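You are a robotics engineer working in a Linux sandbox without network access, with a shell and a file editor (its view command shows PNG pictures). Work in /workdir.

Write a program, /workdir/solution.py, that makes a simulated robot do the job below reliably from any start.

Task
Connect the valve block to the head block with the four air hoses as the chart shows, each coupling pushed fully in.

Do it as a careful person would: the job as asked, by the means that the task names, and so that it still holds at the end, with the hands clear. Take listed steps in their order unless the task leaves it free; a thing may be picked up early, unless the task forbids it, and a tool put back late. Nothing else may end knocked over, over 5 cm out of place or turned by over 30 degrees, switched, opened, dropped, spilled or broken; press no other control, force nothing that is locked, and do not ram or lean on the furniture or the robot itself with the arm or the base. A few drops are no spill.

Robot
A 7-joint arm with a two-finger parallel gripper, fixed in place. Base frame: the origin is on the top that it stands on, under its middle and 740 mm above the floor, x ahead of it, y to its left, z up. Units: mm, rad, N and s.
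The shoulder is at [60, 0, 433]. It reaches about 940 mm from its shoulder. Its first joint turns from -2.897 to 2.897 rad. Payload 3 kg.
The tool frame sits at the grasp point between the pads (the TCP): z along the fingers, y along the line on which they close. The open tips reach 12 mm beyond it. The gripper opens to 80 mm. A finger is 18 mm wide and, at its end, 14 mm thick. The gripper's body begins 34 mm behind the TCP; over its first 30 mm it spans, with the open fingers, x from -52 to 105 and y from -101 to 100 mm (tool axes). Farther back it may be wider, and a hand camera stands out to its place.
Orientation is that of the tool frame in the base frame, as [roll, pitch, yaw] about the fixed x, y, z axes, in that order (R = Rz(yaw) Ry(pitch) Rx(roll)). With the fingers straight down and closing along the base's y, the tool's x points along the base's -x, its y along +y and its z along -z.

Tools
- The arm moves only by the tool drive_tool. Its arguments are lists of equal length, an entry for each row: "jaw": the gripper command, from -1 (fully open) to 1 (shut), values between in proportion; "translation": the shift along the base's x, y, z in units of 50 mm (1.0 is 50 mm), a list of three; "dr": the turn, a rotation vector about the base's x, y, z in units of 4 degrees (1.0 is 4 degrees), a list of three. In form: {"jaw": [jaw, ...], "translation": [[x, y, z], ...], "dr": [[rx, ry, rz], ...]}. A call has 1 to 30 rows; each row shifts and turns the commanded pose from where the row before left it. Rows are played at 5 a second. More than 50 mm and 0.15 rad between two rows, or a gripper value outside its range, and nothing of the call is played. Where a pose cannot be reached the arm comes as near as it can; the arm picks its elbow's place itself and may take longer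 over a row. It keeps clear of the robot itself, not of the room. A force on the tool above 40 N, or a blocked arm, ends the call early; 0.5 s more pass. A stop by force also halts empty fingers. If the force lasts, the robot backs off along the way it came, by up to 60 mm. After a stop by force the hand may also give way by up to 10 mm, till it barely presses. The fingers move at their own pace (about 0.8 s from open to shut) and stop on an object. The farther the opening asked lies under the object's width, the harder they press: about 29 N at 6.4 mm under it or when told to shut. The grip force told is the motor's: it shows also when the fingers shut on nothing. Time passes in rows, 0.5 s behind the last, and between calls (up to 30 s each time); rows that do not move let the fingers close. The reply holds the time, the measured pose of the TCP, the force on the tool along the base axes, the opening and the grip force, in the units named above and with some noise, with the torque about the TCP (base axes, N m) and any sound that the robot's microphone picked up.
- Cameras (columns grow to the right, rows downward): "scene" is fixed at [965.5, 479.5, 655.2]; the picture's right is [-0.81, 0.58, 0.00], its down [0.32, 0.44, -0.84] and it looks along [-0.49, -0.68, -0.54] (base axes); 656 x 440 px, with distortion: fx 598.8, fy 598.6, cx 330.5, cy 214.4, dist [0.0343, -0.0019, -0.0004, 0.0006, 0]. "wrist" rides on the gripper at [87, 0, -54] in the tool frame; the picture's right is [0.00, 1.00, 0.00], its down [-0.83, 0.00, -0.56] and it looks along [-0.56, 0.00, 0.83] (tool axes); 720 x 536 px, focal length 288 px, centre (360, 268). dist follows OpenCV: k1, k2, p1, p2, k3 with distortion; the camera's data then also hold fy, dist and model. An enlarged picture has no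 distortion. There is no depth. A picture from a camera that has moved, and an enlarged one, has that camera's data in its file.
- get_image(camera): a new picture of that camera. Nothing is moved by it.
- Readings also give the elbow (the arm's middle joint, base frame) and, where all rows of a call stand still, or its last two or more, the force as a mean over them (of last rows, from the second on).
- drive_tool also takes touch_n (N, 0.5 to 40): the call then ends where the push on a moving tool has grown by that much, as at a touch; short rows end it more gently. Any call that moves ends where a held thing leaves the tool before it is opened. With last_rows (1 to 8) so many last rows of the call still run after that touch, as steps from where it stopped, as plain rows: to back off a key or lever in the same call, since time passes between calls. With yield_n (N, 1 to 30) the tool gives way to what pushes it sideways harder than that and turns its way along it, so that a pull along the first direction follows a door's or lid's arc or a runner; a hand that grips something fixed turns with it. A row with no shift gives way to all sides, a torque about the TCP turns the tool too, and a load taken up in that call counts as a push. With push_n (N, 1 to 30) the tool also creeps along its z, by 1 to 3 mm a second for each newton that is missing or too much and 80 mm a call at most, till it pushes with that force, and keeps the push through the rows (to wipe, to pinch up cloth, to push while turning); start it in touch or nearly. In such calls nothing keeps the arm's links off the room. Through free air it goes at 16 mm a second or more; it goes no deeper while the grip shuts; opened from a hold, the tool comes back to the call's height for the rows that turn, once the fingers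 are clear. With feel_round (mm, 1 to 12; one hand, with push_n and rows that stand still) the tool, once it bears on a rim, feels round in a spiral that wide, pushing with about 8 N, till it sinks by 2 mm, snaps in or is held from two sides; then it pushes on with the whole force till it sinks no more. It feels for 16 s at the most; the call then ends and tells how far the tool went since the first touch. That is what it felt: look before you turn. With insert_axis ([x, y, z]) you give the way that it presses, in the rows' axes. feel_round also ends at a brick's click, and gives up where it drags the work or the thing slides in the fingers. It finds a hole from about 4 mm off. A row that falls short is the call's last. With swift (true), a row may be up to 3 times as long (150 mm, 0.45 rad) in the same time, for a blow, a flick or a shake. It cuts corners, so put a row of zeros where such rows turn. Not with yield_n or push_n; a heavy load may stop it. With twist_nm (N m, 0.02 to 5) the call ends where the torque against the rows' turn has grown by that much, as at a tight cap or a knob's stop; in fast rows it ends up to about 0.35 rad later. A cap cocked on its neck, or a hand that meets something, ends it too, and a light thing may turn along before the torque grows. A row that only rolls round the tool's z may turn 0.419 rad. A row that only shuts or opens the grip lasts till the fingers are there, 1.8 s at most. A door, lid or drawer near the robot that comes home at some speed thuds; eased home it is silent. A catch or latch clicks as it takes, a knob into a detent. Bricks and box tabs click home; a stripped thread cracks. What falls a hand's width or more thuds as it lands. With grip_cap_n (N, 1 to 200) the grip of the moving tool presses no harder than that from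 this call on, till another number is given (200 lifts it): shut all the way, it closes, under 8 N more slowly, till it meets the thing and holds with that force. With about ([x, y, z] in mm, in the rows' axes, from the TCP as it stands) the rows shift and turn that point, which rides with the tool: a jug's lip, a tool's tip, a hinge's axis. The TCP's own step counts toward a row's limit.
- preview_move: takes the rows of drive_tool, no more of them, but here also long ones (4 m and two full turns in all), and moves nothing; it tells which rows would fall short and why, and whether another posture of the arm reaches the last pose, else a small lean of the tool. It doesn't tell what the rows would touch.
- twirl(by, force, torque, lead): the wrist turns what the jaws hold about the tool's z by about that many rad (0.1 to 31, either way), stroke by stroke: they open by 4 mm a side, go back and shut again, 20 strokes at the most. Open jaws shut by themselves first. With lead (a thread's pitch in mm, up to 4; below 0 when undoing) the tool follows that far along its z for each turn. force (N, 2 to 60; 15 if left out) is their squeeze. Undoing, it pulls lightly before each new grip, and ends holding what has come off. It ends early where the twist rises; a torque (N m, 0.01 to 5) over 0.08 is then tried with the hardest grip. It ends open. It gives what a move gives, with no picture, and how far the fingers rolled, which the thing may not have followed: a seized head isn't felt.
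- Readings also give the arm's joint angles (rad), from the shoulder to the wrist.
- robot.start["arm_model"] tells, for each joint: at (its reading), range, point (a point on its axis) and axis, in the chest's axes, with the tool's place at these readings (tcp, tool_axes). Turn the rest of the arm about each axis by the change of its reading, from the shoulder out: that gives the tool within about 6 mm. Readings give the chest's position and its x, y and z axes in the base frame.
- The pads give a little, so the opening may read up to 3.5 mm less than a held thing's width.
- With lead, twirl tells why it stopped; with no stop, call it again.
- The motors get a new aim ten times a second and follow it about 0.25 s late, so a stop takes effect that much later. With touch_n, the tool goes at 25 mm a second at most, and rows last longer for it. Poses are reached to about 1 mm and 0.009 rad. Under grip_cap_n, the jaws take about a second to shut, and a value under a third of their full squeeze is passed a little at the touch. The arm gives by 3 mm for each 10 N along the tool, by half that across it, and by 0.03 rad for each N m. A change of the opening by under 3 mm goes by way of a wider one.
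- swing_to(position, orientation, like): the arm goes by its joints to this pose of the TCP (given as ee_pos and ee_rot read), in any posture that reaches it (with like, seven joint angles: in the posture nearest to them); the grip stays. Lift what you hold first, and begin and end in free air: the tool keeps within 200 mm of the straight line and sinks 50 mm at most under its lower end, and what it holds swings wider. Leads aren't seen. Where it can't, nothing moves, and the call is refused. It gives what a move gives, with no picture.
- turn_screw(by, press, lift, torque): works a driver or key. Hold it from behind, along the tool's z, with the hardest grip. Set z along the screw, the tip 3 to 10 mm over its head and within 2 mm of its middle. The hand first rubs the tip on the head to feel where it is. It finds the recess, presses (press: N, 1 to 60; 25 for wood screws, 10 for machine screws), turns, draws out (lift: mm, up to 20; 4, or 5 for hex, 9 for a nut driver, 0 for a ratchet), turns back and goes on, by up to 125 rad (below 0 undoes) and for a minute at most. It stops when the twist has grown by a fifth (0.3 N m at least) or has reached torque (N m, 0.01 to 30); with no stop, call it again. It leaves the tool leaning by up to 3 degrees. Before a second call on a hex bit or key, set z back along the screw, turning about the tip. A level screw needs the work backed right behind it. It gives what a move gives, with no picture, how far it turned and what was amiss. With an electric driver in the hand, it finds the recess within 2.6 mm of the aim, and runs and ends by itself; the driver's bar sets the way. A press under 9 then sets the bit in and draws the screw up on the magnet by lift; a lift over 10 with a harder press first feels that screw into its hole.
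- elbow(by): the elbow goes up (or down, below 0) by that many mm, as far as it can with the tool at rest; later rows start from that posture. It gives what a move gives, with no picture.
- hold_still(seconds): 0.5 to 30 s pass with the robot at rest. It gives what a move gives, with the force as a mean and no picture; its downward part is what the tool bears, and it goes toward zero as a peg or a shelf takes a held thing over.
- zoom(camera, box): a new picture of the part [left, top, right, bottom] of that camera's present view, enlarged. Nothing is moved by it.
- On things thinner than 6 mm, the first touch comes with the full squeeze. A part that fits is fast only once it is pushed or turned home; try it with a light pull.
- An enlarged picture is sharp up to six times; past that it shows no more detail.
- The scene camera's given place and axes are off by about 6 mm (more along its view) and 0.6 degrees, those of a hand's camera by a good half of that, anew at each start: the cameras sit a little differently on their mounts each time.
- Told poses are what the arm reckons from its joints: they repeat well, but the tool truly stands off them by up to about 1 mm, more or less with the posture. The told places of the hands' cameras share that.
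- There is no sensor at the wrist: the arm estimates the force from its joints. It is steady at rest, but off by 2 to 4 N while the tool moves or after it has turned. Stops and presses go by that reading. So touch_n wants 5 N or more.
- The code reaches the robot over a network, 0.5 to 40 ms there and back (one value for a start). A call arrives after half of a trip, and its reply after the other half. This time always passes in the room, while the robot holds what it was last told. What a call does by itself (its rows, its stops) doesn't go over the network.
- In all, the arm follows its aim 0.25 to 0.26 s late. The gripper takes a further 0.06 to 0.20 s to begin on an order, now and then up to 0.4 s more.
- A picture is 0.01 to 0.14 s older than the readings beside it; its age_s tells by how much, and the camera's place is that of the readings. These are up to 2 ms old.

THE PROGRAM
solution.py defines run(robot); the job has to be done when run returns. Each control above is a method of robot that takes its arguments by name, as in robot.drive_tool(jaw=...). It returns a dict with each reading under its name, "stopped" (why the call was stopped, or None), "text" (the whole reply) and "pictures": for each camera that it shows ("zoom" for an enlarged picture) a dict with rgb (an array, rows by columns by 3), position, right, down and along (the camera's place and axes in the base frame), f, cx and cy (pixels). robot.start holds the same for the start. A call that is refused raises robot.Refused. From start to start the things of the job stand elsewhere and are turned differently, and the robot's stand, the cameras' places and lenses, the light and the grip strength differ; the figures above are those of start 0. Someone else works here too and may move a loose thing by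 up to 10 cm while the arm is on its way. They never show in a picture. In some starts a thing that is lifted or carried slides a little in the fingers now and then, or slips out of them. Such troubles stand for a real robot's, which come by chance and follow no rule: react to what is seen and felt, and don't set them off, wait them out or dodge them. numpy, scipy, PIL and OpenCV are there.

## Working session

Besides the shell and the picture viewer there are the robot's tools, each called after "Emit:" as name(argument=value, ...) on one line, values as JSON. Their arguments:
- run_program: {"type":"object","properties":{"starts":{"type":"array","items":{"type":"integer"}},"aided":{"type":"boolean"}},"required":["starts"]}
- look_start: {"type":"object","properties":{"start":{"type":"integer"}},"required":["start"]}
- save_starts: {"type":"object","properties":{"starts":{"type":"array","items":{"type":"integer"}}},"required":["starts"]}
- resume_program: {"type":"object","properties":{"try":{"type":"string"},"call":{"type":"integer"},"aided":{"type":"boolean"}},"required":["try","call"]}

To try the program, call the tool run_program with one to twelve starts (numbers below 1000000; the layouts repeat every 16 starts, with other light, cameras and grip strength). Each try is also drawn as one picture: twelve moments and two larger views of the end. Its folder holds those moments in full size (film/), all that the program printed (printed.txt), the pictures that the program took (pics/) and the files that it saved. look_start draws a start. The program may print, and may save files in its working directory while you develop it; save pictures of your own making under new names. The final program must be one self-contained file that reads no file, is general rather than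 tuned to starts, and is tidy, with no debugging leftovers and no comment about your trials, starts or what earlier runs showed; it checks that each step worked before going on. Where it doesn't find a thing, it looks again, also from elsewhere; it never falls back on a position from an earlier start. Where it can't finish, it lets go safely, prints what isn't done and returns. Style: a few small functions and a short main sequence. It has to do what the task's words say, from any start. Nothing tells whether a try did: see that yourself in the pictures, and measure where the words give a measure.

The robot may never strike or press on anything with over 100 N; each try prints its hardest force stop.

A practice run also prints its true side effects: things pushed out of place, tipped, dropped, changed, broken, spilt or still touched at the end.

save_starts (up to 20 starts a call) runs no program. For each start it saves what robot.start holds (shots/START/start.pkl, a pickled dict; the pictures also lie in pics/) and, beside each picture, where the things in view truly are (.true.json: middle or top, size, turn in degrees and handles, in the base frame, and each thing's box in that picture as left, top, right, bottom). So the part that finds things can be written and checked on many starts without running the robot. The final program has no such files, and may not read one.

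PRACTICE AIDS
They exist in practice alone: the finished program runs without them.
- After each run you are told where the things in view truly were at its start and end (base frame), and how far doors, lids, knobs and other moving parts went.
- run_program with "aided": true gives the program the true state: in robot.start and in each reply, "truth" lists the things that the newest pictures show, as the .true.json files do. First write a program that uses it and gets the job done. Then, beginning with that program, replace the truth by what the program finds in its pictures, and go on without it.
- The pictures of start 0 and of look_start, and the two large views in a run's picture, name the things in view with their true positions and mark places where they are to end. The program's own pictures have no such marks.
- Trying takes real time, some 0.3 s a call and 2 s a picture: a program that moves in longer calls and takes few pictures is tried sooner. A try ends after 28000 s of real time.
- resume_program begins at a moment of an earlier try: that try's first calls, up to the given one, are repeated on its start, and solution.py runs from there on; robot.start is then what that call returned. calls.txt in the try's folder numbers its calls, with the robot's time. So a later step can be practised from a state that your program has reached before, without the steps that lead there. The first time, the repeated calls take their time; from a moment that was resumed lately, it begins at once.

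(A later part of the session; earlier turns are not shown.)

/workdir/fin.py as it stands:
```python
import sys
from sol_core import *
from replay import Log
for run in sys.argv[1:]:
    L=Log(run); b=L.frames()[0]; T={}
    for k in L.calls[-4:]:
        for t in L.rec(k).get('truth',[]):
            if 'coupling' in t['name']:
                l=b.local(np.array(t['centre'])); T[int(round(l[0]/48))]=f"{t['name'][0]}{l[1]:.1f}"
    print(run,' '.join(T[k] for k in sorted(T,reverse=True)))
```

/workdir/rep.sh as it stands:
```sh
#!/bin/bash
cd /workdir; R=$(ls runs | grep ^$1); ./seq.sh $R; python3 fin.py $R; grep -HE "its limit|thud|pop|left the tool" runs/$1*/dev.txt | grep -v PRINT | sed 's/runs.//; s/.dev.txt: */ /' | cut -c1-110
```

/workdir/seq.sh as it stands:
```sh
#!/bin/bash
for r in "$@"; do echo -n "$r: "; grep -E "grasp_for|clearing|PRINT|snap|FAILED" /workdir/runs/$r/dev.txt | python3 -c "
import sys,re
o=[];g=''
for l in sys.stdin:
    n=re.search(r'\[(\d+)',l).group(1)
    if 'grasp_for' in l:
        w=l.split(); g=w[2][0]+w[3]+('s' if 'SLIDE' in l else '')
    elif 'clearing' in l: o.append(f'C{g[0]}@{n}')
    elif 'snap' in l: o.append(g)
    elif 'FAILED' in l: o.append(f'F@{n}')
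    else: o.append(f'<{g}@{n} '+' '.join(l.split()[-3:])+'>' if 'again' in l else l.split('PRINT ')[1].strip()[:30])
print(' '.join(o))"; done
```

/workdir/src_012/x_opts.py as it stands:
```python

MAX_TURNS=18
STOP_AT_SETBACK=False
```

```bash
cd /workdir; ./rep.sh 032
```

```text
032_start35: Cy@44 Cy@69 y7 y2 r6s r0 <b4@269 the blue hose> g5 g3 b4 b1 All four hoses are connected.
032_start38: r6 r0s g5s g3 b4 b1 Cy@281 y7 <y2@353 the measured one> y2 All four hoses are connected.
032_start41: Cy@47 y7 y2 Cg@154 r6 r0 g5 g3 Cb@336 Cb@364 b4 b1 All four hoses are connected.
032_start42: y7 y2s r6 r0s g5 g3 Cb@275 Cb@305 b4 b1 All four hoses are connected.
032_start44: r6s Cr@83 r0 y7 y2 g5 g3 b4 b1 All four hoses are connected.
032_start45: F@92 <y7@95 not latched yet> y7 y2 Cr@174 r6 r0 Cg@278 g5 g3 b4 b1 All four hoses are connected.
032_start46: <r6@38 the red hose> <r6@61 the red hose> <r6@88 its way down> <r6@102 the red hose> r0s Cr@158 <r6s@191 its way down> <r6s@215 its way down> g5 g3 b4 b1 Cy@377 y7 y2 r6 All four hoses are connected.
032_start47: Cy@47 y7 y2s r6 r0 g5 g3 b4 b1 All four hoses are connected.
032_start35 r34.8 b34.1 y36.3 g35.6 b34.2 g34.3 r35.7 y35.0
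032_start38 r34.1 b35.1 y34.1 g34.1 b34.2 g34.2 r35.2 y34.3
032_start41 r35.0 b35.5 y34.6 g35.2 b34.8 g33.9 r33.7 y33.6
032_start42 r34.1 b36.1 y35.1 g35.0 b34.0 g34.0 r34.0 y33.9
032_start44 r34.1 b34.0 y33.9 g34.7 b34.5 g33.3 r33.2 y33.1
032_start45 r34.1 b34.1 y34.2 g34.3 b34.4 g34.5 r34.6 y34.7
032_start46 r33.3 b33.3 y33.2 g33.2 b33.1 g33.1 r33.0 y33.0
032_start47 r34.6 b35.2 y34.5 g34.4 b34.3 g34.2 r35.5 y34.0
032_start38 [353 drive_tool] stopped in row 4: the held thing left the tool
```

```bash
cd /workdir && ls && cat build.sh && wc -l src/*.py && cat src/a_base.py src/b_arm.py
```

```text
build.sh
calls.py
dv.sh
ed.py
fin.py
fitset.pkl
flips.py
geo.py
ins.py
kin.py
lib0.py
lib1.py
mkres.py
mkset.py
mont.py
pics
raw.py
rep.sh
replay.py
runs
scn.py
seq.sh
shots
snaps.py
sol_core.py
solution.py
src
src_012
start0
t_blocks.py
t_blocks2.py
t_cal.py
t_cal2.py
t_crop.py
t_fit.py
t_fit2.py
t_fit3.py
t_hand.py
t_hold2.py
t_hoses.py
t_mask.py
t_over.py
t_plan.py
t_plan2.py
t_plan3.py
t_why.py
t_zoom.py
tail.py
top.py
v
#!/bin/bash
# build.sh [extra run part]
cd /workdir
cat src/a_base.py src/b_arm.py src/c_survey.py src/d_hoses.py src/e_plan.py src/f_act.py > sol_core.py
cat sol_core.py $1 src/dev.py > solution.py
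python3 -c "import solution"
  145 src/a_base.py
  135 src/b_arm.py
  164 src/c_survey.py
  140 src/d_hoses.py
   69 src/dev.py
  258 src/e_plan.py
  230 src/f_act.py
    2 src/x_opts.py
   11 src/x_probe.py
    8 src/x_state.py
    6 src/x_surveyonly.py
 1168 total
"""Connect the valve block to the head block with four air hoses, as the chart shows.

The hand camera finds the blocks and the chart, reads the chart and locates the
couplings. Each coupling is picked up by its sleeve, measured in the fingers, pushed
into its port and tried with a light pull. Lengths are in mm, in the base frame.
"""
from collections import Counter, namedtuple
from contextlib import suppress
from functools import lru_cache
from itertools import chain, product

import cv2
import numpy as np
from scipy.optimize import least_squares, linear_sum_assignment
from scipy.sparse.csgraph import dijkstra, minimum_spanning_tree
from scipy.spatial import cKDTree
from scipy.spatial.transform import Rotation

DEG = np.pi / 180
UP = np.array([0.0, 0.0, 1.0])
SHOULDER = np.array([60.0, 0.0, 0.0])

BLOCK_TOP, BLOCK_FACE, PORT_HEIGHT = 46.0, 22.0, 26.0
PORTS = (192.0, 144.0, 96.0, 48.0, -48.0, -96.0, -144.0, -192.0)   # along the row of blocks
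CHART_SLOPE, CHART_ROWS = 62 * DEG, (201.5, 149.0, 96.5, 44.0)
CHART_NAMES = ((-163.5, 24.5), (133.0, 54.0))                       # middle, half width
SLEEVE_RADIUS, SLEEVE_HALF, STEM, HOSE_RADIUS = 8.0, 13.0, 14.0, 3.0
RIMS = ((-25, 4, -90, -5), (-15, 6, -90, -45), (-13, 8, -45, 0),    # place along a coupling, radius,
        (13, 8, 0, 90), (27, 3, 0, 90))                             # slopes of the faces that meet there
FLANKS = [(along, 8 if along < 13 else 3) for along in range(-12, 27, 3)]
MARKS = ([(along, aside, 1) for along in (-10, 0, 10) for aside in (-5, 5)]     # places that show the colour
         + [(along, 0, 2) for along in (-30, -35, -40)]
         + [(-20, 0, -3), (20, 0, -3), (26, 0, -2), (0, -13, -1), (0, 13, -1)])  # places that do not
CATCH = 6.0                                                         # the last stretch of the stem's way in takes force
CARRY_HEIGHT, STAND_OFF = 90.0, 38.0
HUES = {"red": (0, 11, 0.5), "yellow": (50, 12, 0.62),              # hue, tolerance, saturation
        "green": (135, 40, 0.33), "blue": (218, 16, 0.45)}


class Setback(Exception):
    """A step did not work out."""


# ---------------------------------------------------------------- geometry

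def unit(v):
    return v / np.linalg.norm(v, axis=-1, keepdims=True)


def distance(points, point):
    return np.linalg.norm(points - point, axis=-1)


def heading(angle):
    return np.array([np.cos(angle), np.sin(angle), 0.0])


def bearing(v):
    return np.arctan2(v[1], v[0])


def attitude(yaw, pitch=0.0):
    """Tool axes with the fingers down and the camera toward yaw; pitch leans the hand back."""
    return Rotation.from_euler("ZXY", [yaw, np.pi, pitch]).as_matrix()


def turned(axes, angle):
    return Rotation.from_rotvec(angle * UP).as_matrix() @ axes


def angle_between(a, b):
    return (bearing(b) - bearing(a) + np.pi) % (2 * np.pi) - np.pi


def raster(half_width, half_height, step):
    return np.meshgrid(*[np.arange(-round(h / step), round(h / step) + 1) * step
                         for h in (half_width, half_height)])


class Frame:
    """Where a thing stands on the table: u runs along it, n out of its front."""

    def __init__(self, x, y, angle):
        self.origin, self.angle = np.array([x, y, 0.0]), angle
        self.u, self.n = heading(angle), heading(angle + 90 * DEG)

    def at(self, u, n, z):
        return self.origin + u * self.u + n * self.n + z * UP

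    def local(self, points):
        return (points - self.origin) @ np.array([self.u, self.n, UP]).T


def port_place(blocks, port):
    return blocks.at(PORTS[port], BLOCK_FACE, PORT_HEIGHT)


def seat(blocks, port):
    """Where the middle of a sleeve is when its coupling is fully in the port."""
    return port_place(blocks, port) + SLEEVE_HALF * blocks.n


def chart_face(chart, right, up):
    """A point on the chart's leaning face, and the face's right and down directions."""
    rise = np.sin(CHART_SLOPE) * UP - np.cos(CHART_SLOPE) * chart.n
    return chart.origin - right * chart.u + up * rise, -chart.u, -rise


class Picture:
    """A picture of the hand camera, corrected for the camera's mount and colour cast."""

    def __init__(self, shot, mount, gains):
        told = np.array([shot["right"], shot["down"], shot["along"]]).T
        self.shot, self.f, self.centre = shot, shot["f"], np.array([shot["cx"], shot["cy"]])
        self.eye = shot["position"] + told @ mount[:3]
        self.axes = told @ Rotation.from_rotvec(mount[3:]).as_matrix()
        self.gains = gains

    def project(self, points):
        seen = (points - self.eye) @ self.axes
        return self.centre + self.f * seen[..., :2] / np.maximum(seen[..., 2:], 1.0)

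    def rays(self, pixels):
        return unit(((pixels - self.centre) / self.f) @ self.axes[:, :2].T + self.axes[:, 2])

    def pixel_size(self, point):
        return (point - self.eye) @ self.axes[:, 2] / self.f

    def flat(self, middle, right, down, half_width, half_height, step):
        """The head-on view of a rectangle in space."""
        x, y = raster(half_width, half_height, step)
        where = self.project(middle + x[..., None] * right + y[..., None] * down)
        view = cv2.remap(self.shot["rgb"], np.float32(where), None, cv2.INTER_LINEAR)
        return np.float32(view * self.gains)

    def mask(self, colour):
        return coloured(cv2.GaussianBlur(np.float32(self.shot["rgb"] * self.gains), (0, 0), 0.6), colour)


def coloured(rgb, colour):
    hue, tolerance, saturation = HUES[colour]
    h, s, v = cv2.split(cv2.cvtColor(rgb, cv2.COLOR_RGB2HSV))
    return np.uint8((abs((h - hue + 180) % 360 - 180) < tolerance) & (s > saturation) & (s * v > 14))


# ---------------------------------------------------------------- the arm

def unwound(position, axes):
    """A pose as position, lean and yaw, with the yaw inside the range of the wrist."""
    lean = Rotation.align_vectors(axes[:, 2], -UP)[0]
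    lowest = bearing(position - SHOULDER) + 55 * DEG
    yaw = lowest + (bearing(lean.inv().apply(axes[:, 0])) - lowest) % (2 * np.pi)
    return np.r_[position, lean.as_rotvec(), yaw]


def turns_of(way):
    return Rotation.from_rotvec(way[:, 3:6]) * Rotation.from_rotvec(way[:, 6:] * UP)


def between(start, end, share):
    """The pose at this share of the way."""
    way = (1 - share) * unwound(*start) + share * unwound(*end)
    return way[:3], turns_of(way[None])[0].as_matrix() @ attitude(0)


def backed(pose, by):
    """The pose drawn back along the fingers."""
    return pose[0] - by * pose[1][:, 2], pose[1]


def shifted(pose, by):
    return pose[0] + by, pose[1]


def cramp(pose):
    """How much nearer to the robot the wrist is than the arm likes."""
    return max(0, 280 - np.hypot(*(backed(pose, 250)[0] - SHOULDER)[:2]))


def outward(pose):
    """The pose, moved away from the robot as far as the hand and the wrist need at any height."""
    radial = unit((pose[0] - SHOULDER) * [1, 1, 0])
    nearest = min((point - SHOULDER) @ radial for point in (pose[0], backed(pose, 220)[0]))
    return shifted(pose, max(0, 305 - nearest) * radial)


def rows_along(poses, step, turn):
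    """The rows of drive_tool that lead through these poses."""
    rows = []
    for start, end in zip(poses, poses[1:]):
        a, b = unwound(*start), unwound(*end)
        count = int(max(np.linalg.norm((b - a)[:3]) / step, np.linalg.norm((b - a)[3:]) / turn)) + 1
        way = np.linspace(a, b, count + 1)
        turns = turns_of(way)
        rows += list(np.c_[np.diff(way[:, :3], axis=0) / 50,
                           (turns[1:] * turns[:-1].inv()).as_rotvec() / (4 * DEG)])
    return np.array(rows)


class Arm:
    """The robot with its commanded pose, its last readings and its camera's corrections."""

    def __init__(self, robot):
        self.robot, self.reply, self.opening = robot, robot.start, 80.0
        self.aim = self.pose()
        self.mount, self.gains = np.zeros(6), np.ones(3)
        self.home = self.aim

    def pose(self):
        return np.array(self.reply["ee_pos"]), Rotation.from_euler("xyz", self.reply["ee_rot"]).as_matrix()

    def force(self):
        return np.array(self.reply.get("mean force", self.reply["force"]))

    def arguments(self, rows):
        return dict(jaw=[1 - self.opening / 40] * len(rows),
                    translation=rows[:, :3].tolist(), dr=rows[:, 3:].tolist())

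    def reaches(self, *poses):
        rows = rows_along([self.aim, *poses], 150, 0.6)
        return "fall short" not in self.robot.preview_move(**self.arguments(rows[:30]))["text"]

    def move(self, *poses, step=40.0, rest=0, **options):
        """Go through the poses; False if the arm was stopped or fell short."""
        rows = np.vstack([rows_along([self.aim, *poses], step, 0.13), np.zeros((rest, 6))])
        for first in range(0, len(rows), 30):
            self.reply = self.robot.drive_tool(**self.arguments(rows[first:first + 30]), **options)
            if self.reply["stopped"] or "out of reach" in self.reply["text"]:
                self.aim = self.pose()
                return False
        self.aim = poses[-1]
        return True

    def settle(self, pose, step):
        """Go to a pose in free air and take out what the arm misses it by, as far as it can."""
        for _ in range(3):
            self.move(pose, step=step, rest=1)
            self.aim = self.pose()
            miss = distance(self.aim[0], pose[0])
            if self.reply["stopped"] or miss > 8:
                raise Setback(self.reply["stopped"] or "a pose is out of reach")
            if miss < 0.7:
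                break

    def go(self, *poses, **options):
        if not self.move(*poses, **options):
            raise Setback(self.reply["stopped"] or "a pose is out of reach")

    def shift(self, by, **options):
        return self.move(shifted(self.aim, by), **options)

    def grip(self, opening):
        self.opening = opening
        self.move(self.aim)
        return self.reply["grip_width"]

    def untwist(self, pose):
        """If the shoulder or the wrist has rolled over, swing to this pose in the plain posture."""
        joints, outward_angle = self.reply["joint angles"], bearing(pose[0] - SHOULDER)
        if abs(joints[2]) > 0.4 or abs(joints[4]) > 1.6:
            plain = [outward_angle, 0.3, 0, 2.1, 0, 1, np.pi + outward_angle - unwound(*pose)[6]]
            with suppress(self.robot.Refused):
                self.reply = self.robot.swing_to(position=pose[0].tolist(), like=list(map(float, plain)),
                                                 orientation=Rotation.from_matrix(pose[1]).as_euler("xyz").tolist())
                self.aim = self.pose()

    def picture(self):
        return Picture(self.robot.get_image(camera="wrist")["pictures"]["wrist"], self.mount, self.gains)

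    def close_up(self, point):
        """An enlarged picture of the hand camera round a point."""
        position, axes = self.pose()
        at_home = self.home[0] + self.home[1] @ axes.T @ (point - position)
        first = Picture(self.robot.start["pictures"]["wrist"], self.mount, self.gains)
        half = np.array([108, 80])
        middle = np.clip(first.project(at_home), half, 2 * first.centre - half)
        box = np.r_[middle - half, middle + half].astype(int).tolist()
        return Picture(self.robot.zoom(camera="wrist", box=box)["pictures"]["zoom"], self.mount, self.gains)
```

```bash
cd /workdir && cat src/f_act.py src/x_opts.py src/dev.py
```

```text
# ---------------------------------------------------------------- the steps of the job

def look_over(arm, scene, turn):
    """See the scene anew from four places high above the table; they differ from turn to turn."""
    views = [(place + 25 * heading(2.4 * turn), 270, pitch) for place, pitch in
             (((170, 100, 330), 25), ((-50, 80, 330), 25), ((40, -20, 330), 25), ((130, -20, 330), 48))]
    first, raised = station(scene.blocks, *views[0]), outward(shifted(arm.aim, 40 * UP))
    arm.move(raised, gateway(scene, shifted(raised, max(0, 170 - raised[0][2]) * UP), first))
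    arm.untwist(first)
    scene.update([view_from(arm, scene.blocks, *view) for view in views])
    arm.untwist(arm.aim)
    arm.go(station(scene.blocks, (130, 0, 170), 270, 0))


def hover_over(arm, scene, grasp):
    arm.opening = grasp.opening
    hover = backed(grasp.pose, 55)
    if distance(arm.aim[0], hover[0]) > 30 or np.trace(arm.aim[1].T @ hover[1]) < 2.8:
        arm.go(*route(arm, scene, outward(backed(grasp.pose, 110))))
    arm.settle(hover, 25)


def take(arm, scene, grasp):
    """Go down on a piece, or along the hose to it, and shut the fingers on it."""
    hover_over(arm, scene, grasp.landing or grasp)
    for stage in filter(None, (grasp.landing, grasp)):
        arm.opening = stage.opening
        if not arm.move(stage.pose, step=6, touch_n=12) and distance(arm.aim[0], stage.pose[0]) > 3:
            scene.missed.append(stage.pose[0])
            raise Setback("the hand met something on its way down")
    width = 2 * grasp.held.radius
    if not width - 4 < arm.grip(0 if grasp.held.radius > HOSE_RADIUS else 2) < width + 1.5:
        scene.missed.append(grasp.pose[0])
        raise Setback("the fingers did not get hold")


def look_closely(arm, colour, sleeve):
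    """The coupling's exact place, from a close-up with the hand over it."""
    tilts = across(sleeve.axis) * [[0.08], [0.12]]
    seen = fit_sleeve(arm.close_up(sleeve.middle), colour, sleeve, 2.5 * np.eye(3), tilts)
    if not seen:
        raise Setback(f"the {colour} coupling is not where it was")
    return seen


def measure_hold(arm, colour, held):
    """Where the coupling sits in the fingers."""
    pose = arm.pose()
    guess = in_room(held, pose)
    shifts, side = (pose[1] * [3, 0.8, 2]).T, pose[1][:, 1]
    tilts = np.array([0.06 * side, 0.15 * np.cross(guess.axis, side)])
    seen = fit_sleeve(arm.close_up(guess.middle + 8 * guess.axis), colour, guess, shifts, tilts)
    if not seen or arm.reply["grip_width"] < 12:
        raise Setback(f"the {colour} coupling has slipped")
    (middle, axis, radius), skew = in_tool(seen, pose), seen.axis @ side
    aside = np.array([0, skew - np.clip(skew, -0.05, 0.05), 0])
    overhang = abs(middle[0] - np.clip([middle[0] - SLEEVE_HALF, middle[0] + SLEEVE_HALF], -9, 9).mean())
    return Piece(middle + overhang * aside, unit(axis + aside), radius)


def holds_fast(arm, unloaded, out):
    """Whether the held coupling stays put under a light pull."""
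    home = arm.pose()
    for pull in (2, 4, 6):
        arm.move(shifted(home, pull * out), step=4, rest=3)
        if (unloaded - arm.force()) @ out > 5:
            break
    return (arm.pose()[0] - home[0]) @ out < 3.5


def push_home(arm, mouth, seated):
    """Push the held coupling into the port; how far it still stands out, zero if it has latched."""
    unloaded, out = arm.force(), unit(mouth[0] - seated[0])
    off_line = np.cross(out, np.cross(arm.aim[0] - seated[0], out))
    arm.move(shifted(seated, off_line / 4 - 9 * out), step=1.5, rest=2, touch_n=25)
    reached = arm.pose()
    standing_out = (reached[0] - seated[0]) @ out
    if "snap" in arm.reply["text"] or standing_out < 1:
        standing_out = 0 if holds_fast(arm, unloaded, out) else CATCH
    arm.move(shifted(reached, -2 * out), step=4)
    return standing_out


def plug_in(arm, scene, colour, held, port):
    """Bring the held coupling before the port, measure how it is held and push it in; how far it stands out."""
    lean = least_lean(arm, scene, port, held)
    over, near, mouth, seated = way_in(scene.blocks, port, held, lean)
    for anchor in scene.anchors(colour):
        arm.go(*route(arm, scene, hoisted(scene.blocks, anchor, port, over[1])), step=25, touch_n=15)
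    arm.go(*route(arm, scene, over), step=25)
    arm.go(near, step=6, rest=1, touch_n=16)
    for _ in range(3):
        held = measure_hold(arm, colour, held)
        lean = lean and least_lean(arm, scene, port, held)
        _, near, mouth, seated = way_in(scene.blocks, port, held, lean)
        if not scene.is_clear(shifted(seated, CATCH * scene.blocks.n)):
            break
        beside = shifted(mouth, 20 * np.sin(lean) * scene.blocks.u)
        arm.go(beside, step=8)
        arm.settle(mouth, 5)
        standing_out = push_home(arm, mouth, seated)
        if standing_out < CATCH + 2:
            return standing_out
        arm.go(beside, near, step=6, rest=1, touch_n=16)
    raise Setback(f"the {colour} coupling did not enter its port")


def rise(arm, blocks):
    """Draw the hand back to the carrying height, but not toward the blocks' face."""
    back = -arm.aim[1][:, 2]
    back = back - min(0, back @ blocks.n) * blocks.n
    return arm.shift(max(0, CARRY_HEIGHT - arm.aim[0][2]) / back[2] * back, touch_n=15)


def put_back(arm, scene, colour, grasp, port):
    """Carry a coupling back. A loose hose is lifted clear and laid out anew, or it would swing off the table."""
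    position, axes = grasp.pose
    if arm.reply["grip_width"] < 3 or not rise(arm, scene.blocks):
        return
    if scene.anchors(colour):
        arm.go(*route(arm, scene, backed(grasp.pose, 60)), step=25)
    else:
        way = unit(position - scene.blocks.at(-PORTS[port], 0, position[2]))
        axes = turned(axes, angle_between(axes @ grasp.held.axis, way))
        high, low = outward((position - 330 * way + 480 * UP, axes)), backed((position, axes), 60)
        arm.go(*route(arm, scene, high), step=25, rest=5)
        arm.go(gateway(scene, low, high), low, step=20)
    arm.move((position + 4 * UP, axes), step=6, touch_n=8)


def let_go(arm, blocks):
    arm.grip(27)
    if rise(arm, blocks):
        arm.grip(80)


def lay_down(arm, blocks, height=BLOCK_TOP):
    """Lower what the fingers hold to this height or till it is borne, and let it go."""
    if arm.opening < 10 and arm.reply["grip_width"] > 3:
        arm.shift(min(0, height - arm.aim[0][2]) * UP, step=6, touch_n=8)
    let_go(arm, blocks)


def bring_into_open(arm, scene, colour, end, port):
    grasp, lift, target, height = clearing_move(arm, scene, colour, end, port)
    take(arm, scene, grasp)
    arm.move(backed(grasp.pose, lift), backed(target, lift), step=10, touch_n=12)
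    lay_down(arm, scene.blocks, height)


def press_in(arm, scene, port, lean):
    """Take a new grip on a coupling that stands in its port and push it on; how far it still stands out."""
    *_, mouth, seated = way_in(scene.blocks, port, REAR_HOLD, lean)
    standing = shifted(seated, CATCH * unit(mouth[0] - seated[0]))
    landing = Grasp(shifted(standing, 5 * np.sin(lean) * scene.blocks.u), 27, REAR_HOLD)
    take(arm, scene, landing._replace(pose=standing, landing=landing))
    arm.aim = arm.pose()
    return push_home(arm, mouth, seated)


def connect(arm, scene, colour, ports, leans, tries):
    """Plug a loose coupling of this hose into one of the ports, or first move it to where the hand can take it."""
    hose, blocks = scene.hoses[colour], scene.blocks
    if not len(hose.line):
        raise Setback(f"the {colour} hose is not in sight")
    if not hose.sleeves:
        start = next((anchor.middle for anchor in scene.anchors(colour)), SHOULDER)
        return bring_into_open(arm, scene, colour, far_end(hose.line, start), ports[0])
    sleeves = sorted(hose.sleeves, key=lambda sleeve: (sleeve.middle[2] < BLOCK_TOP, sleeve.middle @ blocks.u))
    sleeve = sleeves[tries // 4 % len(sleeves)]
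    port = max(ports, key=lambda port: PORTS[port] * blocks.local(sleeve.middle + 200 * sleeve.axis)[0])
    if distance(sleeve.middle, seat(blocks, port) + 3 * blocks.n) < 10:
        standing_out = press_in(arm, scene, port, leans[port])
    else:
        grasp = grasp_for_port(arm, scene, colour, sleeve, port, leans[port])
        if grasp:
            hover_over(arm, scene, grasp)
            sleeve = look_closely(arm, colour, sleeve)
            grasp = grasp_for_port(arm, scene, colour, sleeve, port, leans[port])
        if not grasp:
            return bring_into_open(arm, scene, colour, sleeve.middle, port)
        take(arm, scene, grasp)
        try:
            arm.go(backed(grasp.pose, 55), step=15)
            standing_out = plug_in(arm, scene, colour, grasp.held, port)
        except Setback:
            put_back(arm, scene, colour, grasp, port)
            raise
    let_go(arm, blocks)
    if standing_out:
        raise Setback(f"the {colour} coupling has not latched yet")
    scene.plugged[port] = colour


def next_hose(scene, todo, leans, tries):
    """Finish a begun hose; else take the uppermost, foremost one that leaves the hand room at the other ports."""
    def urgency(colour):
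        line = scene.blocks.local(scene.hoses[colour].line)
        later = [way_in(scene.blocks, ports[-1], REAR_HOLD, leans[ports[-1]])[-1] for ports in todo.values() if ports != todo[colour]]
        return (-(tries[colour] // 8), len(todo[colour]) == 1,
                all(scene.is_clear(pose, more_ports=todo[colour]) == scene.is_clear(pose) for pose in later),
                not any(scene.covers(other, colour) for other in todo),
                max(leans[todo[colour][-1]], 15 * DEG), line[:, 1].sum() / (len(line) + 1))

    return max(todo, key=urgency)


def run(robot):
    arm = Arm(robot)
    try:
        blocks = measure_blocks(arm, find_blocks(arm))
        chart, plan = study_chart(arm, blocks)
    except Setback as setback:
        print("No hose is connected:", setback)
        return
    scene, todo, tries = Scene(blocks, chart), plan, Counter()
    leans = [least_lean(arm, scene, port, REAR_HOLD) for port in range(len(PORTS))]
    for turn in range(MAX_TURNS + 1):
        try:
            look_over(arm, scene, turn)
            todo = {colour: free for colour, ports in plan.items() if (free := [p for p in ports if p not in scene.plugged])}
            if not todo or turn == MAX_TURNS:
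                break
            colour = next_hose(scene, todo, leans, tries)
            tries[colour] += 1
            connect(arm, scene, colour, todo[colour], leans, tries[colour] - 1)
        except Setback as setback:
            print("Trying again:", setback)
            lay_down(arm, blocks)
    print(f"Not connected: {', '.join(todo)}." if todo else "All four hoses are connected.")

MAX_TURNS=22


# ---- development wrapper
import pickle as _pickle, time as _time
_LOG = []
def _say(*a):
    with open('dev.txt', 'a') as f: _print(*a, file=f)
_print = print
def print(*a):
    _say(f'[{ROBOT.calls}] PRINT', *a); _print(f'[{ROBOT.calls}]', *a)
def _wrap_robot(robot):
    class R:
        start, Refused = robot.start, robot.Refused
        calls = 0
        truth = robot.start.get('truth')
        def __getattr__(s, name):
            def f(**kw):
                r = getattr(robot, name)(**kw); R.calls += 1
                if r.get('pictures'):
                    R.truth = r.get('truth')
                    for p in r['pictures'].values(): p['call'] = R.calls
                rec = {k: v for k, v in r.items() if k != 'pictures'}
                if r.get('pictures'): rec['shot'] = {k: v for k, v in list(r['pictures'].values())[0].items() if k != 'rgb'}
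                _LOG.append((R.calls, name, kw, rec))
                extra = [x for x in r['text'].split('\n') if not x.startswith(('time', 'ee_', 'force', 'wrist_t', 'grip_', 'joint', 'elbow:', 'chest', 'mean force', 'taken', 'every row', 'stops so far')) and 'times; it has' not in x]
                if extra and name not in ('preview_move', 'elbow'): _say(f'   [{R.calls} {name}]', '; '.join(extra).replace('; the commanded pose now lies on the row\'s line, as far along as the tool got', '').replace('; the commanded pose is now the measured one', '').replace('the tool went since the first touch', 'went').replace('; stopped in row 3: it sank and bears again, or is held from two sides', ' sank').replace('the force on the tool changed by as much as was asked', 'touch').replace('out of reach, approached as far as the arm can', 'REACH')[:170])
                return r
            return f
    return R()
_run = run
def run(robot):
    global ROBOT
    ROBOT = _wrap_robot(robot)
    try:
        _run(ROBOT)
    finally:
        _pickle.dump(_LOG, open('log.pkl', 'wb'))
def _trace(name, fmt):
    f = globals()[name]
    def g(*a, **k):
        r = f(*a, **k); s = fmt(r, *a, **k)
        if s: _say(f'[{ROBOT.calls}] {name}:', s)
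        return r
    globals()[name] = g
def _fr(f): return f'{f.origin[:2].round(1)} {f.angle / DEG:.2f}'
def _keep(key, val): _LOG.append((ROBOT.calls, key, None, val)); return ''
_trace('match_chart', lambda r, *a: _keep('chart', (*r[1].origin[:2], r[1].angle)) + _keep('gains', a[0].gains))
_B = []
_trace('fit_ports', lambda r, *a: _B.insert(0, r[0]) or f'{_fr(r[0])} {r[1][:3].round(1)} {(r[1][3:] / DEG).round(2)}' + _keep('cal', ((*r[0].origin[:2], r[0].angle), r[1])))

def _pc(b, s): return '%d,%d,%d' % tuple(b.local(s.middle).round()) + f' h{(bearing(s.axis) - b.angle) / DEG % 360:.0f} p{np.arcsin(s.axis[2]) / DEG:.0f}'
def _held(h): return f'{h.middle[::2].round(1)} {np.arctan2(h.axis[2], h.axis[0]) / DEG:.1f}'
def _truth_held(arm, colour):
    if not ROBOT.truth: return ''
    p, R = arm.pose()
    t = min((t for t in ROBOT.truth if t['name'] == colour + ' coupling'), key=lambda t: distance(p, t['centre']))
    return f" truth {((t['centre'] - p) @ R).round(1)} tilt {t['tilt']}"
_trace('look_over', lambda r, arm, sc, *a: ' | '.join(c[0] + ' ' + ', '.join(_pc(sc.blocks, s) for s in sc.hoses[c].sleeves) for c in sc.hoses) + f' chart {sc.blocks.local(sc.chart.origin)[:2].round()}' + _keep('scene', 0))
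_trace('least_lean', lambda r, arm, b, port, *a: r and f'{port} {r / DEG:.0f}')
_trace('grasp_for_port', lambda r, arm, sc, c, s, port, lean: f'{c} {port} ' + (f'{_held(r.held)} open {r.opening}' + (f' SLIDE {distance(r.landing.pose[0], r.pose[0]):.0f}' if r.landing else '') if r else 'none'))
_trace('clearing_move', lambda r, arm, sc, *a: f'{sc.blocks.local(r[0].pose[0]).round()} lift {r[1]:.0f} to {sc.blocks.local(r[2][0]).round()}')
_trace('measure_hold', lambda r, arm, c, h: _held(r) + f' q{LAST:.2f}' + _truth_held(arm, c) + _keep('hold', (c, tuple(h), tuple(r), arm.pose())))

def _truth_err(s, colour):
    if not ROBOT.truth: return ''
    t = min((t for t in ROBOT.truth if t['name'] == colour + ' coupling'), key=lambda t: distance(s.middle, t['centre']))
    return f" err {(s.middle + s.axis - t['centre']).round(1)} {(bearing(s.axis) / DEG - t['yaw']) % 180 - 90:.0f} tilt {t['tilt']}"
_trace('look_closely', lambda r, arm, c, s: _pc(_B[0], r) + f' q{LAST:.2f}' + _truth_err(r, c))
_trace('push_home', lambda r, *a: f'FAILED {r:.1f}' if r else '')
```

```bash
cd /workdir && cat src/c_survey.py src/d_hoses.py
```

```text
# ---------------------------------------------------------------- blocks and chart

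def best_match(picture, pattern, feature, step, rectangles):
    """Score, place and rectangle index of the pattern's best match on any of the rectangles."""
    found = []
    for index, (middle, right, down, *size) in enumerate(rectangles):
        view = feature(picture.flat(middle, right, down, *size, step))
        scores = cv2.matchTemplate(view, np.float32(pattern), cv2.TM_CCOEFF_NORMED)
        _, score, _, spot = cv2.minMaxLoc(np.where(scores < 0.999, scores, 0))
        x, y = (spot - (np.array(scores.shape[::-1]) - 1) / 2) * step
        found.append((score, middle + x * right + y * down, index))
    return max(found, key=lambda match: match[0])


def whiteness(rgb):
    return rgb.min(axis=2)


def warmth(rgb):
    return (rgb[..., 0] - rgb[..., 2]) / (rgb.sum(axis=2) + 60)


def match_blocks(picture, around, reach, angles, step):
    """Score and frame of the best match for the two blocks' white and black top labels."""
    u, n = raster(240, 32, step)
    label = (abs(abs(u) - 120) < 100) & (abs(n) < BLOCK_FACE)
    pattern = np.dstack([np.where(label, np.where(n > -6, 130, 65), 60), np.where(label, 0, 50)])
    planes = [(around + BLOCK_TOP * UP, heading(a), heading(a + 90 * DEG), 240 + reach, 32 + reach)
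              for a in angles]
    score, place, index = best_match(picture, pattern, lambda rgb: np.dstack([whiteness(rgb), 300 * warmth(rgb)]),
                                     step, planes)
    return score, Frame(*place[:2], angles[index])


def station(frame, place, yaw, pitch):
    """The tool's pose at this place, yaw and pitch (degrees) in the frame."""
    return outward((frame.at(*place), attitude(frame.angle + yaw * DEG, pitch * DEG)))


def view_from(arm, frame, place, yaw, pitch):
    arm.go(station(frame, place, yaw, pitch), rest=1)
    return arm.picture()


def find_blocks(arm):
    """Sweep the table from high up; confirm each likely match from straight above it."""
    arm.shift((420 - arm.aim[0][2]) * UP)
    for angle in np.array([15, 50, -20, 85, -55]) * DEG:
        sector = Frame(*(SHOULDER + 420 * heading(angle))[:2], angle)
        picture = view_from(arm, sector, (0, 0, 450), 270, 30)
        _, guess = match_blocks(picture, sector.origin, 420, np.arange(0, 360, 3) * DEG, 4)
        if 250 < np.linalg.norm(guess.origin - SHOULDER) < 620:
            picture = view_from(arm, guess, (0, 30, 340), 270, 25)
            score, blocks = match_blocks(picture, guess.origin, 40, guess.angle + np.arange(-5, 5.1, 0.5) * DEG, 2)
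            if score > 0.6:
                return blocks
    raise Setback("the blocks were not found")


def spot_ports(picture, blocks, reach):
    """The pixel of each port whose ring this picture shows."""
    radius = np.hypot(*raster(13, 13, 0.25))
    ring = cv2.GaussianBlur(np.float32((radius > 6) & (radius < 10.5)), (0, 0), 2)
    for port in range(len(PORTS)):
        place = port_place(blocks, port)
        if unit(picture.eye - place) @ blocks.n > 0.25:
            score, place, _ = best_match(picture, ring, warmth, 0.25, [(place, blocks.u, UP, 13 + reach, 13 + reach)])
            if score > 0.8:
                yield port, picture.project(place)


def fit_ports(shots, blocks):
    """The blocks' frame and the camera's mount that explain the ports in all these shots."""
    def errors(x):
        frame, pictures = Frame(*x[:3]), [Picture(shot, x[3:], 1) for shot in shots]
        misses = [(pictures[i].project(port_place(frame, port)) - pixel) / 0.7 for i, port, pixel in seen]
        return np.r_[np.ravel(misses), x[3:6] / 4, x[6:] / 0.007]

    x = np.r_[blocks.origin[:2], blocks.angle, np.zeros(6)]
    for reach in (20, 4):
        seen = [(i, *spot) for i, shot in enumerate(shots)
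                for spot in spot_ports(Picture(shot, x[3:], 1), Frame(*x[:3]), reach)]
        x = least_squares(errors, x, loss="soft_l1", x_scale="jac").x
    if len(seen) < 14 or np.median(abs(errors(x))) > 1.5:
        raise Setback("the ports were not found")
    return Frame(*x[:3]), x[3:]


def measure_blocks(arm, blocks):
    """Look at the ports from all sides: that fixes their places and the camera's corrections."""
    views = (((0, 170, 110), 270, 55), ((50, 120, 120), 350, 0), ((-30, 120, 120), 170, 0),
             ((120, 70, 120), 100, 0), ((-40, 70, 120), 100, 0))
    pictures = [view_from(arm, blocks, *view) for view in views]
    blocks, arm.mount = fit_ports([picture.shot for picture in pictures], blocks)
    return blocks


def match_chart(picture, blocks):
    """Score and frame of the best match for the chart's table, behind the blocks."""
    def search(frames, reach, step):
        x, y = raster(200, 110, step)
        off_row = np.min([abs(122 - y - row) for row in CHART_ROWS], axis=0)
        in_name = np.any([abs(x - middle) < half for middle, half in CHART_NAMES], axis=0)
        pattern = off_row > np.where(in_name, 19, np.where(abs(x) < 150, 5, -1))
        score, place, index = best_match(picture, pattern, whiteness, step,
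                                         [(*chart_face(frame, 0, 122), 200 + reach, 110) for frame in frames])
        frame = frames[index]
        return score, Frame(*frame.at(frame.local(place)[0], 0, 0)[:2], frame.angle)

    def around(frame, offsets, turns):
        return [Frame(*frame.at(0, n, 0)[:2], frame.angle + turn * DEG) for n in offsets for turn in turns]

    _, chart = search(around(blocks, range(-420, -90, 10), range(-24, 25, 4)), 300, 5)
    return search(around(chart, range(-10, 11, 2), range(-4, 5)), 12, 2.5)


def lettering(ink):
    """The light lettering in a grey patch, cut to its outline and scaled to one size."""
    strokes = cv2.threshold(np.uint8(cv2.normalize(ink, None, 0, 255, cv2.NORM_MINMAX)), 0, 1, cv2.THRESH_OTSU)[1]
    x, y, w, h = cv2.boundingRect(cv2.medianBlur(strokes, 3))
    sized = cv2.resize(ink[y:y + h + 1, x:x + w + 1], (64, 24), interpolation=cv2.INTER_AREA)
    sized = cv2.GaussianBlur(sized, (0, 0), 1.2)
    return unit((sized - sized.mean()).ravel())


def port_labels(picture, blocks):
    """The lettering over each port; what a hose covers counts as blank."""
    labels = []
    for u in PORTS:
        rgb = picture.flat(blocks.at(u, 8, BLOCK_TOP), -blocks.u, blocks.n, 23, 11, 0.4)
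        covered = cv2.dilate(sum(coloured(rgb, colour) for colour in HUES), np.ones((9, 9))) > 0
        ink = cv2.morphologyEx(rgb.mean(axis=2), cv2.MORPH_BLACKHAT, np.ones((15, 15)))
        labels.append(lettering(np.where(covered, 0, ink)))
    return np.array(labels)


def read_chart(picture, chart, labels):
    """The two ports of each hose colour: the chart's names are matched to the ports' labels."""
    names = np.array([lettering(whiteness(picture.flat(*chart_face(chart, x, row), half - 4, 16, 0.6)))
                      for row in CHART_ROWS for x, half in CHART_NAMES])
    likeness = names @ labels.T
    ports = linear_sum_assignment(likeness, maximize=True)[1]
    bars = [picture.flat(*chart_face(chart, -30, row), 90, 4, 1) for row in CHART_ROWS]
    colours = [max(HUES, key=lambda colour: coloured(bar, colour).sum()) for bar in bars]
    plan = {colour: sorted(pair) for colour, pair in zip(colours, ports.reshape(-1, 2).tolist())}
    sound = len(plan) == len(HUES) and all(PORTS[a] > 0 > PORTS[b] for a, b in plan.values())
    return plan if sound and np.median(likeness[range(len(ports)), ports]) > 0.6 else None


def study_chart(arm, blocks):
    """Where the chart stands and what it says. The labels' white sets the colour balance."""
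    for u in (30, 130, -20):
        picture = view_from(arm, blocks, (u, 30, 190), 270, 25)
        white = np.median(picture.flat(blocks.at(0, 8, BLOCK_TOP), blocks.u, blocks.n, 210, 11, 1), axis=(0, 1))
        picture.gains = arm.gains = white.mean() / white
        labels = port_labels(picture, blocks)
        picture = view_from(arm, blocks, (u, 80, 260), 270, 70)
        score, chart = match_chart(picture, blocks)
        plan = read_chart(picture, chart, labels) if score > 0.55 else None
        if plan:
            return chart, plan
    raise Setback("the chart could not be read")


# ---------------------------------------------------------------- hoses and couplings

Piece = namedtuple("Piece", "middle axis radius")     # a sleeve (axis toward its stem) or a bit of hose
Hose = namedtuple("Hose", "line sleeves")             # points along the hose, and its couplings


def across(axis):
    """The level and the upward direction at right angles to an axis."""
    side = unit(np.cross(axis, UP) + [1e-9, 0, 0])
    return np.array([side, np.cross(side, axis)])


def sample(image, pixels):
    return cv2.remap(image, np.float32(pixels), None, cv2.INTER_LINEAR)


def outlines(eye, middles, axes):
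    """The rims and flanks of supposed couplings as seen from the eye: points, tangents and weights."""
    angles = np.arange(9, 360, 18) * DEG
    spokes = np.einsum("ak,knc->nac", np.c_[np.cos(angles), np.sin(angles)], across(axes))
    middles, axes = middles[:, None], axes[:, None]
    endwise, sidewise = ((eye - middles) * axes).sum(axis=2), ((eye - middles) * spokes).sum(axis=2)
    for along, radius, *slopes in RIMS:
        facing = [(endwise - along) * np.sin(slope * DEG) + (sidewise - radius) * np.cos(slope * DEG) for slope in slopes]
        visible = np.where(np.minimum(*facing) > 0, np.minimum(np.minimum(*facing) / 20, 0.6), np.maximum(*facing) > 0)
        yield middles + along * axes + radius * spokes, np.roll(spokes, 5, axis=1), visible * np.sqrt(radius)
    flank = unit(np.cross(axes, eye - middles))
    for side, (along, radius) in product((-1, 1), FLANKS):
        yield middles + along * axes + side * radius * flank, axes, np.full_like(endwise, np.sqrt(radius))


def outline_contrast(picture, image, middles, axes, gap):
    """For each supposed coupling, how clearly the picture shows its outlines."""
    image = cv2.GaussianBlur(image, (0, 0), max(0.6 * gap / picture.pixel_size(middles[0]), 1.0))
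    points, tangents, weights = map(np.hstack, zip(*outlines(picture.eye, middles, axes)))
    aside = gap * unit(np.cross(tangents, picture.eye - points))
    step = distance(sample(image, picture.project(points + aside)), sample(image, picture.project(points - aside)))
    return np.mean((np.arctan(step / (0.6 + gap)) - 0.3) * weights, axis=1)


def fit_sleeve(picture, colour, guess, shifts, tilts):
    """The coupling in a close-up, or None. It may be off the guess by about each of the shifts and tilts."""
    def search(first_gap, pitch):
        best = chance.normal(size=(100, len(shifts) + len(tilts)))
        best[:, -1] = pitch + 0.3 * best[:, -1]
        for gap in np.geomspace(first_gap, 0.12, 13):
            tries = chance.multivariate_normal(best.mean(axis=0), 1.8 * np.cov(best.T), 600)
            middles = guess.middle + tries[:, :len(shifts)] @ shifts
            axes = unit(guess.axis + tries[:, len(shifts):] @ tilts)
            scores = outline_contrast(picture, image, middles, axes, gap) - 0.005 * gap * (tries ** 2).sum(axis=1)
            top = np.argsort(scores)[-30:]
            best = tries[top]
        return scores[top].mean(), Piece(middles[top].mean(axis=0), unit(axes[top].mean(axis=0)), guess.radius)

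    chance, shades = np.random.default_rng(0), np.sqrt(np.float32(picture.shot["rgb"]))
    image = np.dstack([shades - 0.5 * shades.mean(axis=2, keepdims=True), picture.mask(colour)])
    global LAST
    LAST, sleeve = max(map(search, (1.5, 0.5, 0.7, 0.7, 0.9, 0.9), (0, 0, -1, 1, -2, 2)), key=lambda found: found[0])
    skin = picture.flat(sleeve.middle, across(sleeve.axis)[0], sleeve.axis, 6, SLEEVE_HALF, 0.5)
    return sleeve if coloured(skin, colour).mean() > 0.4 else None


def crests(pictures, masks, blur, window, slack):
    """Points in space, with their strengths, where the blurred masks have a crest in two views or more."""
    images = [cv2.GaussianBlur(np.float32(mask), (0, 0), blur * p.f / p.eye[2]) for p, mask in zip(pictures, masks)]
    heights, found = np.arange(HOSE_RADIUS, 110, 1.5), [np.zeros((0, 4))]
    for picture, image in zip(pictures, images):
        rows, columns = np.nonzero((image > 0.4) & (image >= slack * cv2.dilate(image, np.ones((window, window)))))
        if 0 < len(rows) < 30000:
            rays = picture.rays(np.c_[columns, rows])[:, None]
            points = picture.eye + rays * ((heights - picture.eye[2]) / rays[..., 2])[..., None]
            support = np.array([sample(i, p.project(points)) for p, i in zip(pictures, images) if p is not picture])
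            best = np.arange(len(rows)), (support.sum(axis=0) - 0.002 * heights).argmax(axis=1)
            found.append(np.c_[points[best], np.minimum(support.max(axis=0)[best], image[rows, columns])])
    found = np.vstack(found)
    return found[found[:, 3] > 0.4]


def orient_sleeve(pictures, masks, middle):
    """How much the pictures look like a coupling at this place, and the coupling."""
    axes = np.array([attitude(yaw * DEG, pitch * DEG)[:, 0] for yaw in range(0, 360, 3) for pitch in range(-60, 45, 4)])
    along, aside, weights = np.transpose(MARKS)
    points = middle + along[:, None] * axes[:, None] + aside[:, None] * across(axes)[0][:, None]
    seen = [sample(cv2.GaussianBlur(np.float32(mask), (0, 0), 1.2), p.project(points)) for p, mask in zip(pictures, masks)]
    scores = [0, 0.2, 0.4, 0.4] @ np.sort(np.array(seen) @ weights, axis=0) / weights.clip(0).sum() - 0.15 * abs(axes[:, 2])
    axis = axes[scores.argmax()]
    lowest = SLEEVE_RADIUS + SLEEVE_HALF * abs(axis[2])
    return scores.max(), Piece(np.r_[middle[:2], max(middle[2], lowest)], axis, SLEEVE_RADIUS)


def bridged(points):
    """A hose's points, thinned and smoothed, with its hidden stretches filled in."""
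    tree, cells = cKDTree(points), np.unique(np.round(points / 4), axis=0) * 4
    line = np.reshape([points[near].mean(axis=0) for near in tree.query_ball_point(cells, 5) if len(near) > 4], (-1, 3))
    heights = np.array([np.median(points[near, 2]) for near in tree.query_ball_point(line, 30)])
    line[:, 2] = np.where(heights < 10, HOSE_RADIUS, heights)
    links = minimum_spanning_tree(distance(line[:, None], line)).tocoo()
    return np.vstack([line] + [np.linspace(line[a], line[b], int(gap / 2))
                               for a, b, gap in zip(links.row, links.col, links.data) if 6 < gap < 70])


def find_hose(pictures, colour, plugged, is_open_space):
    """A hose's centre line and its loose sleeves, from several pictures taken from above."""
    masks = [picture.mask(colour) for picture in pictures]
    line, bulges = crests(pictures, masks, 2, 3, 0.96)[:, :3], crests(pictures, masks, 7, 13, 1)
    votes = (distance(bulges[:, None, :3], bulges[:, :3]) < 9) @ (bulges[:, 3] - 0.4)
    line, bulges = line[is_open_space(line)], bulges[np.argsort(-votes), :3]
    rated = [(np.inf, sleeve) for sleeve in plugged]
    for bulge in bulges[is_open_space(bulges)]:
        if len(rated) < 8 and all(distance(bulge, s.middle - back * s.axis) > 20 for _, s in rated for back in (0, 45)):
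            rated.append(orient_sleeve(pictures, masks, np.median(bulges[distance(bulges, bulge) < 12], axis=0)))
    global RATED
    RATED = rated
    sleeves = [sleeve for score, sleeve in sorted(rated, key=lambda pair: -pair[0])[:2] if score > 0.45]
    for sleeve in sleeves:
        line = line[distance(line, sleeve.middle) > 24]
    return Hose(bridged(line), sleeves[len(plugged):])


def lengths_along(line, start):
    """The length of hose from a place to each point of its line; infinite where the line is broken."""
    gaps, lead = distance(line[:, None], line), distance(line, start)
    return lead.min() + dijkstra(np.where(gaps < 12, gaps, 0), indices=lead.argmin())


def far_end(line, start):
    return line[np.nan_to_num(lengths_along(line, start), posinf=0).argmax()]


def handles(hose, end, longest):
    """Bits of hose to take it by, from this end on, each with its length of hose to the end."""
    along = lengths_along(hose.line, end)
    for length in range(45, longest, 15):
        near = abs(along - length) < 13
        if near.sum() > 3:
            slope, middle = np.polyfit(length - along[near], hose.line[near], 1)
            if all(distance(middle, sleeve.middle) > 38 for sleeve in hose.sleeves):
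                yield length, Piece(middle, unit(slope * [1, 1, 0]), HOSE_RADIUS)
```

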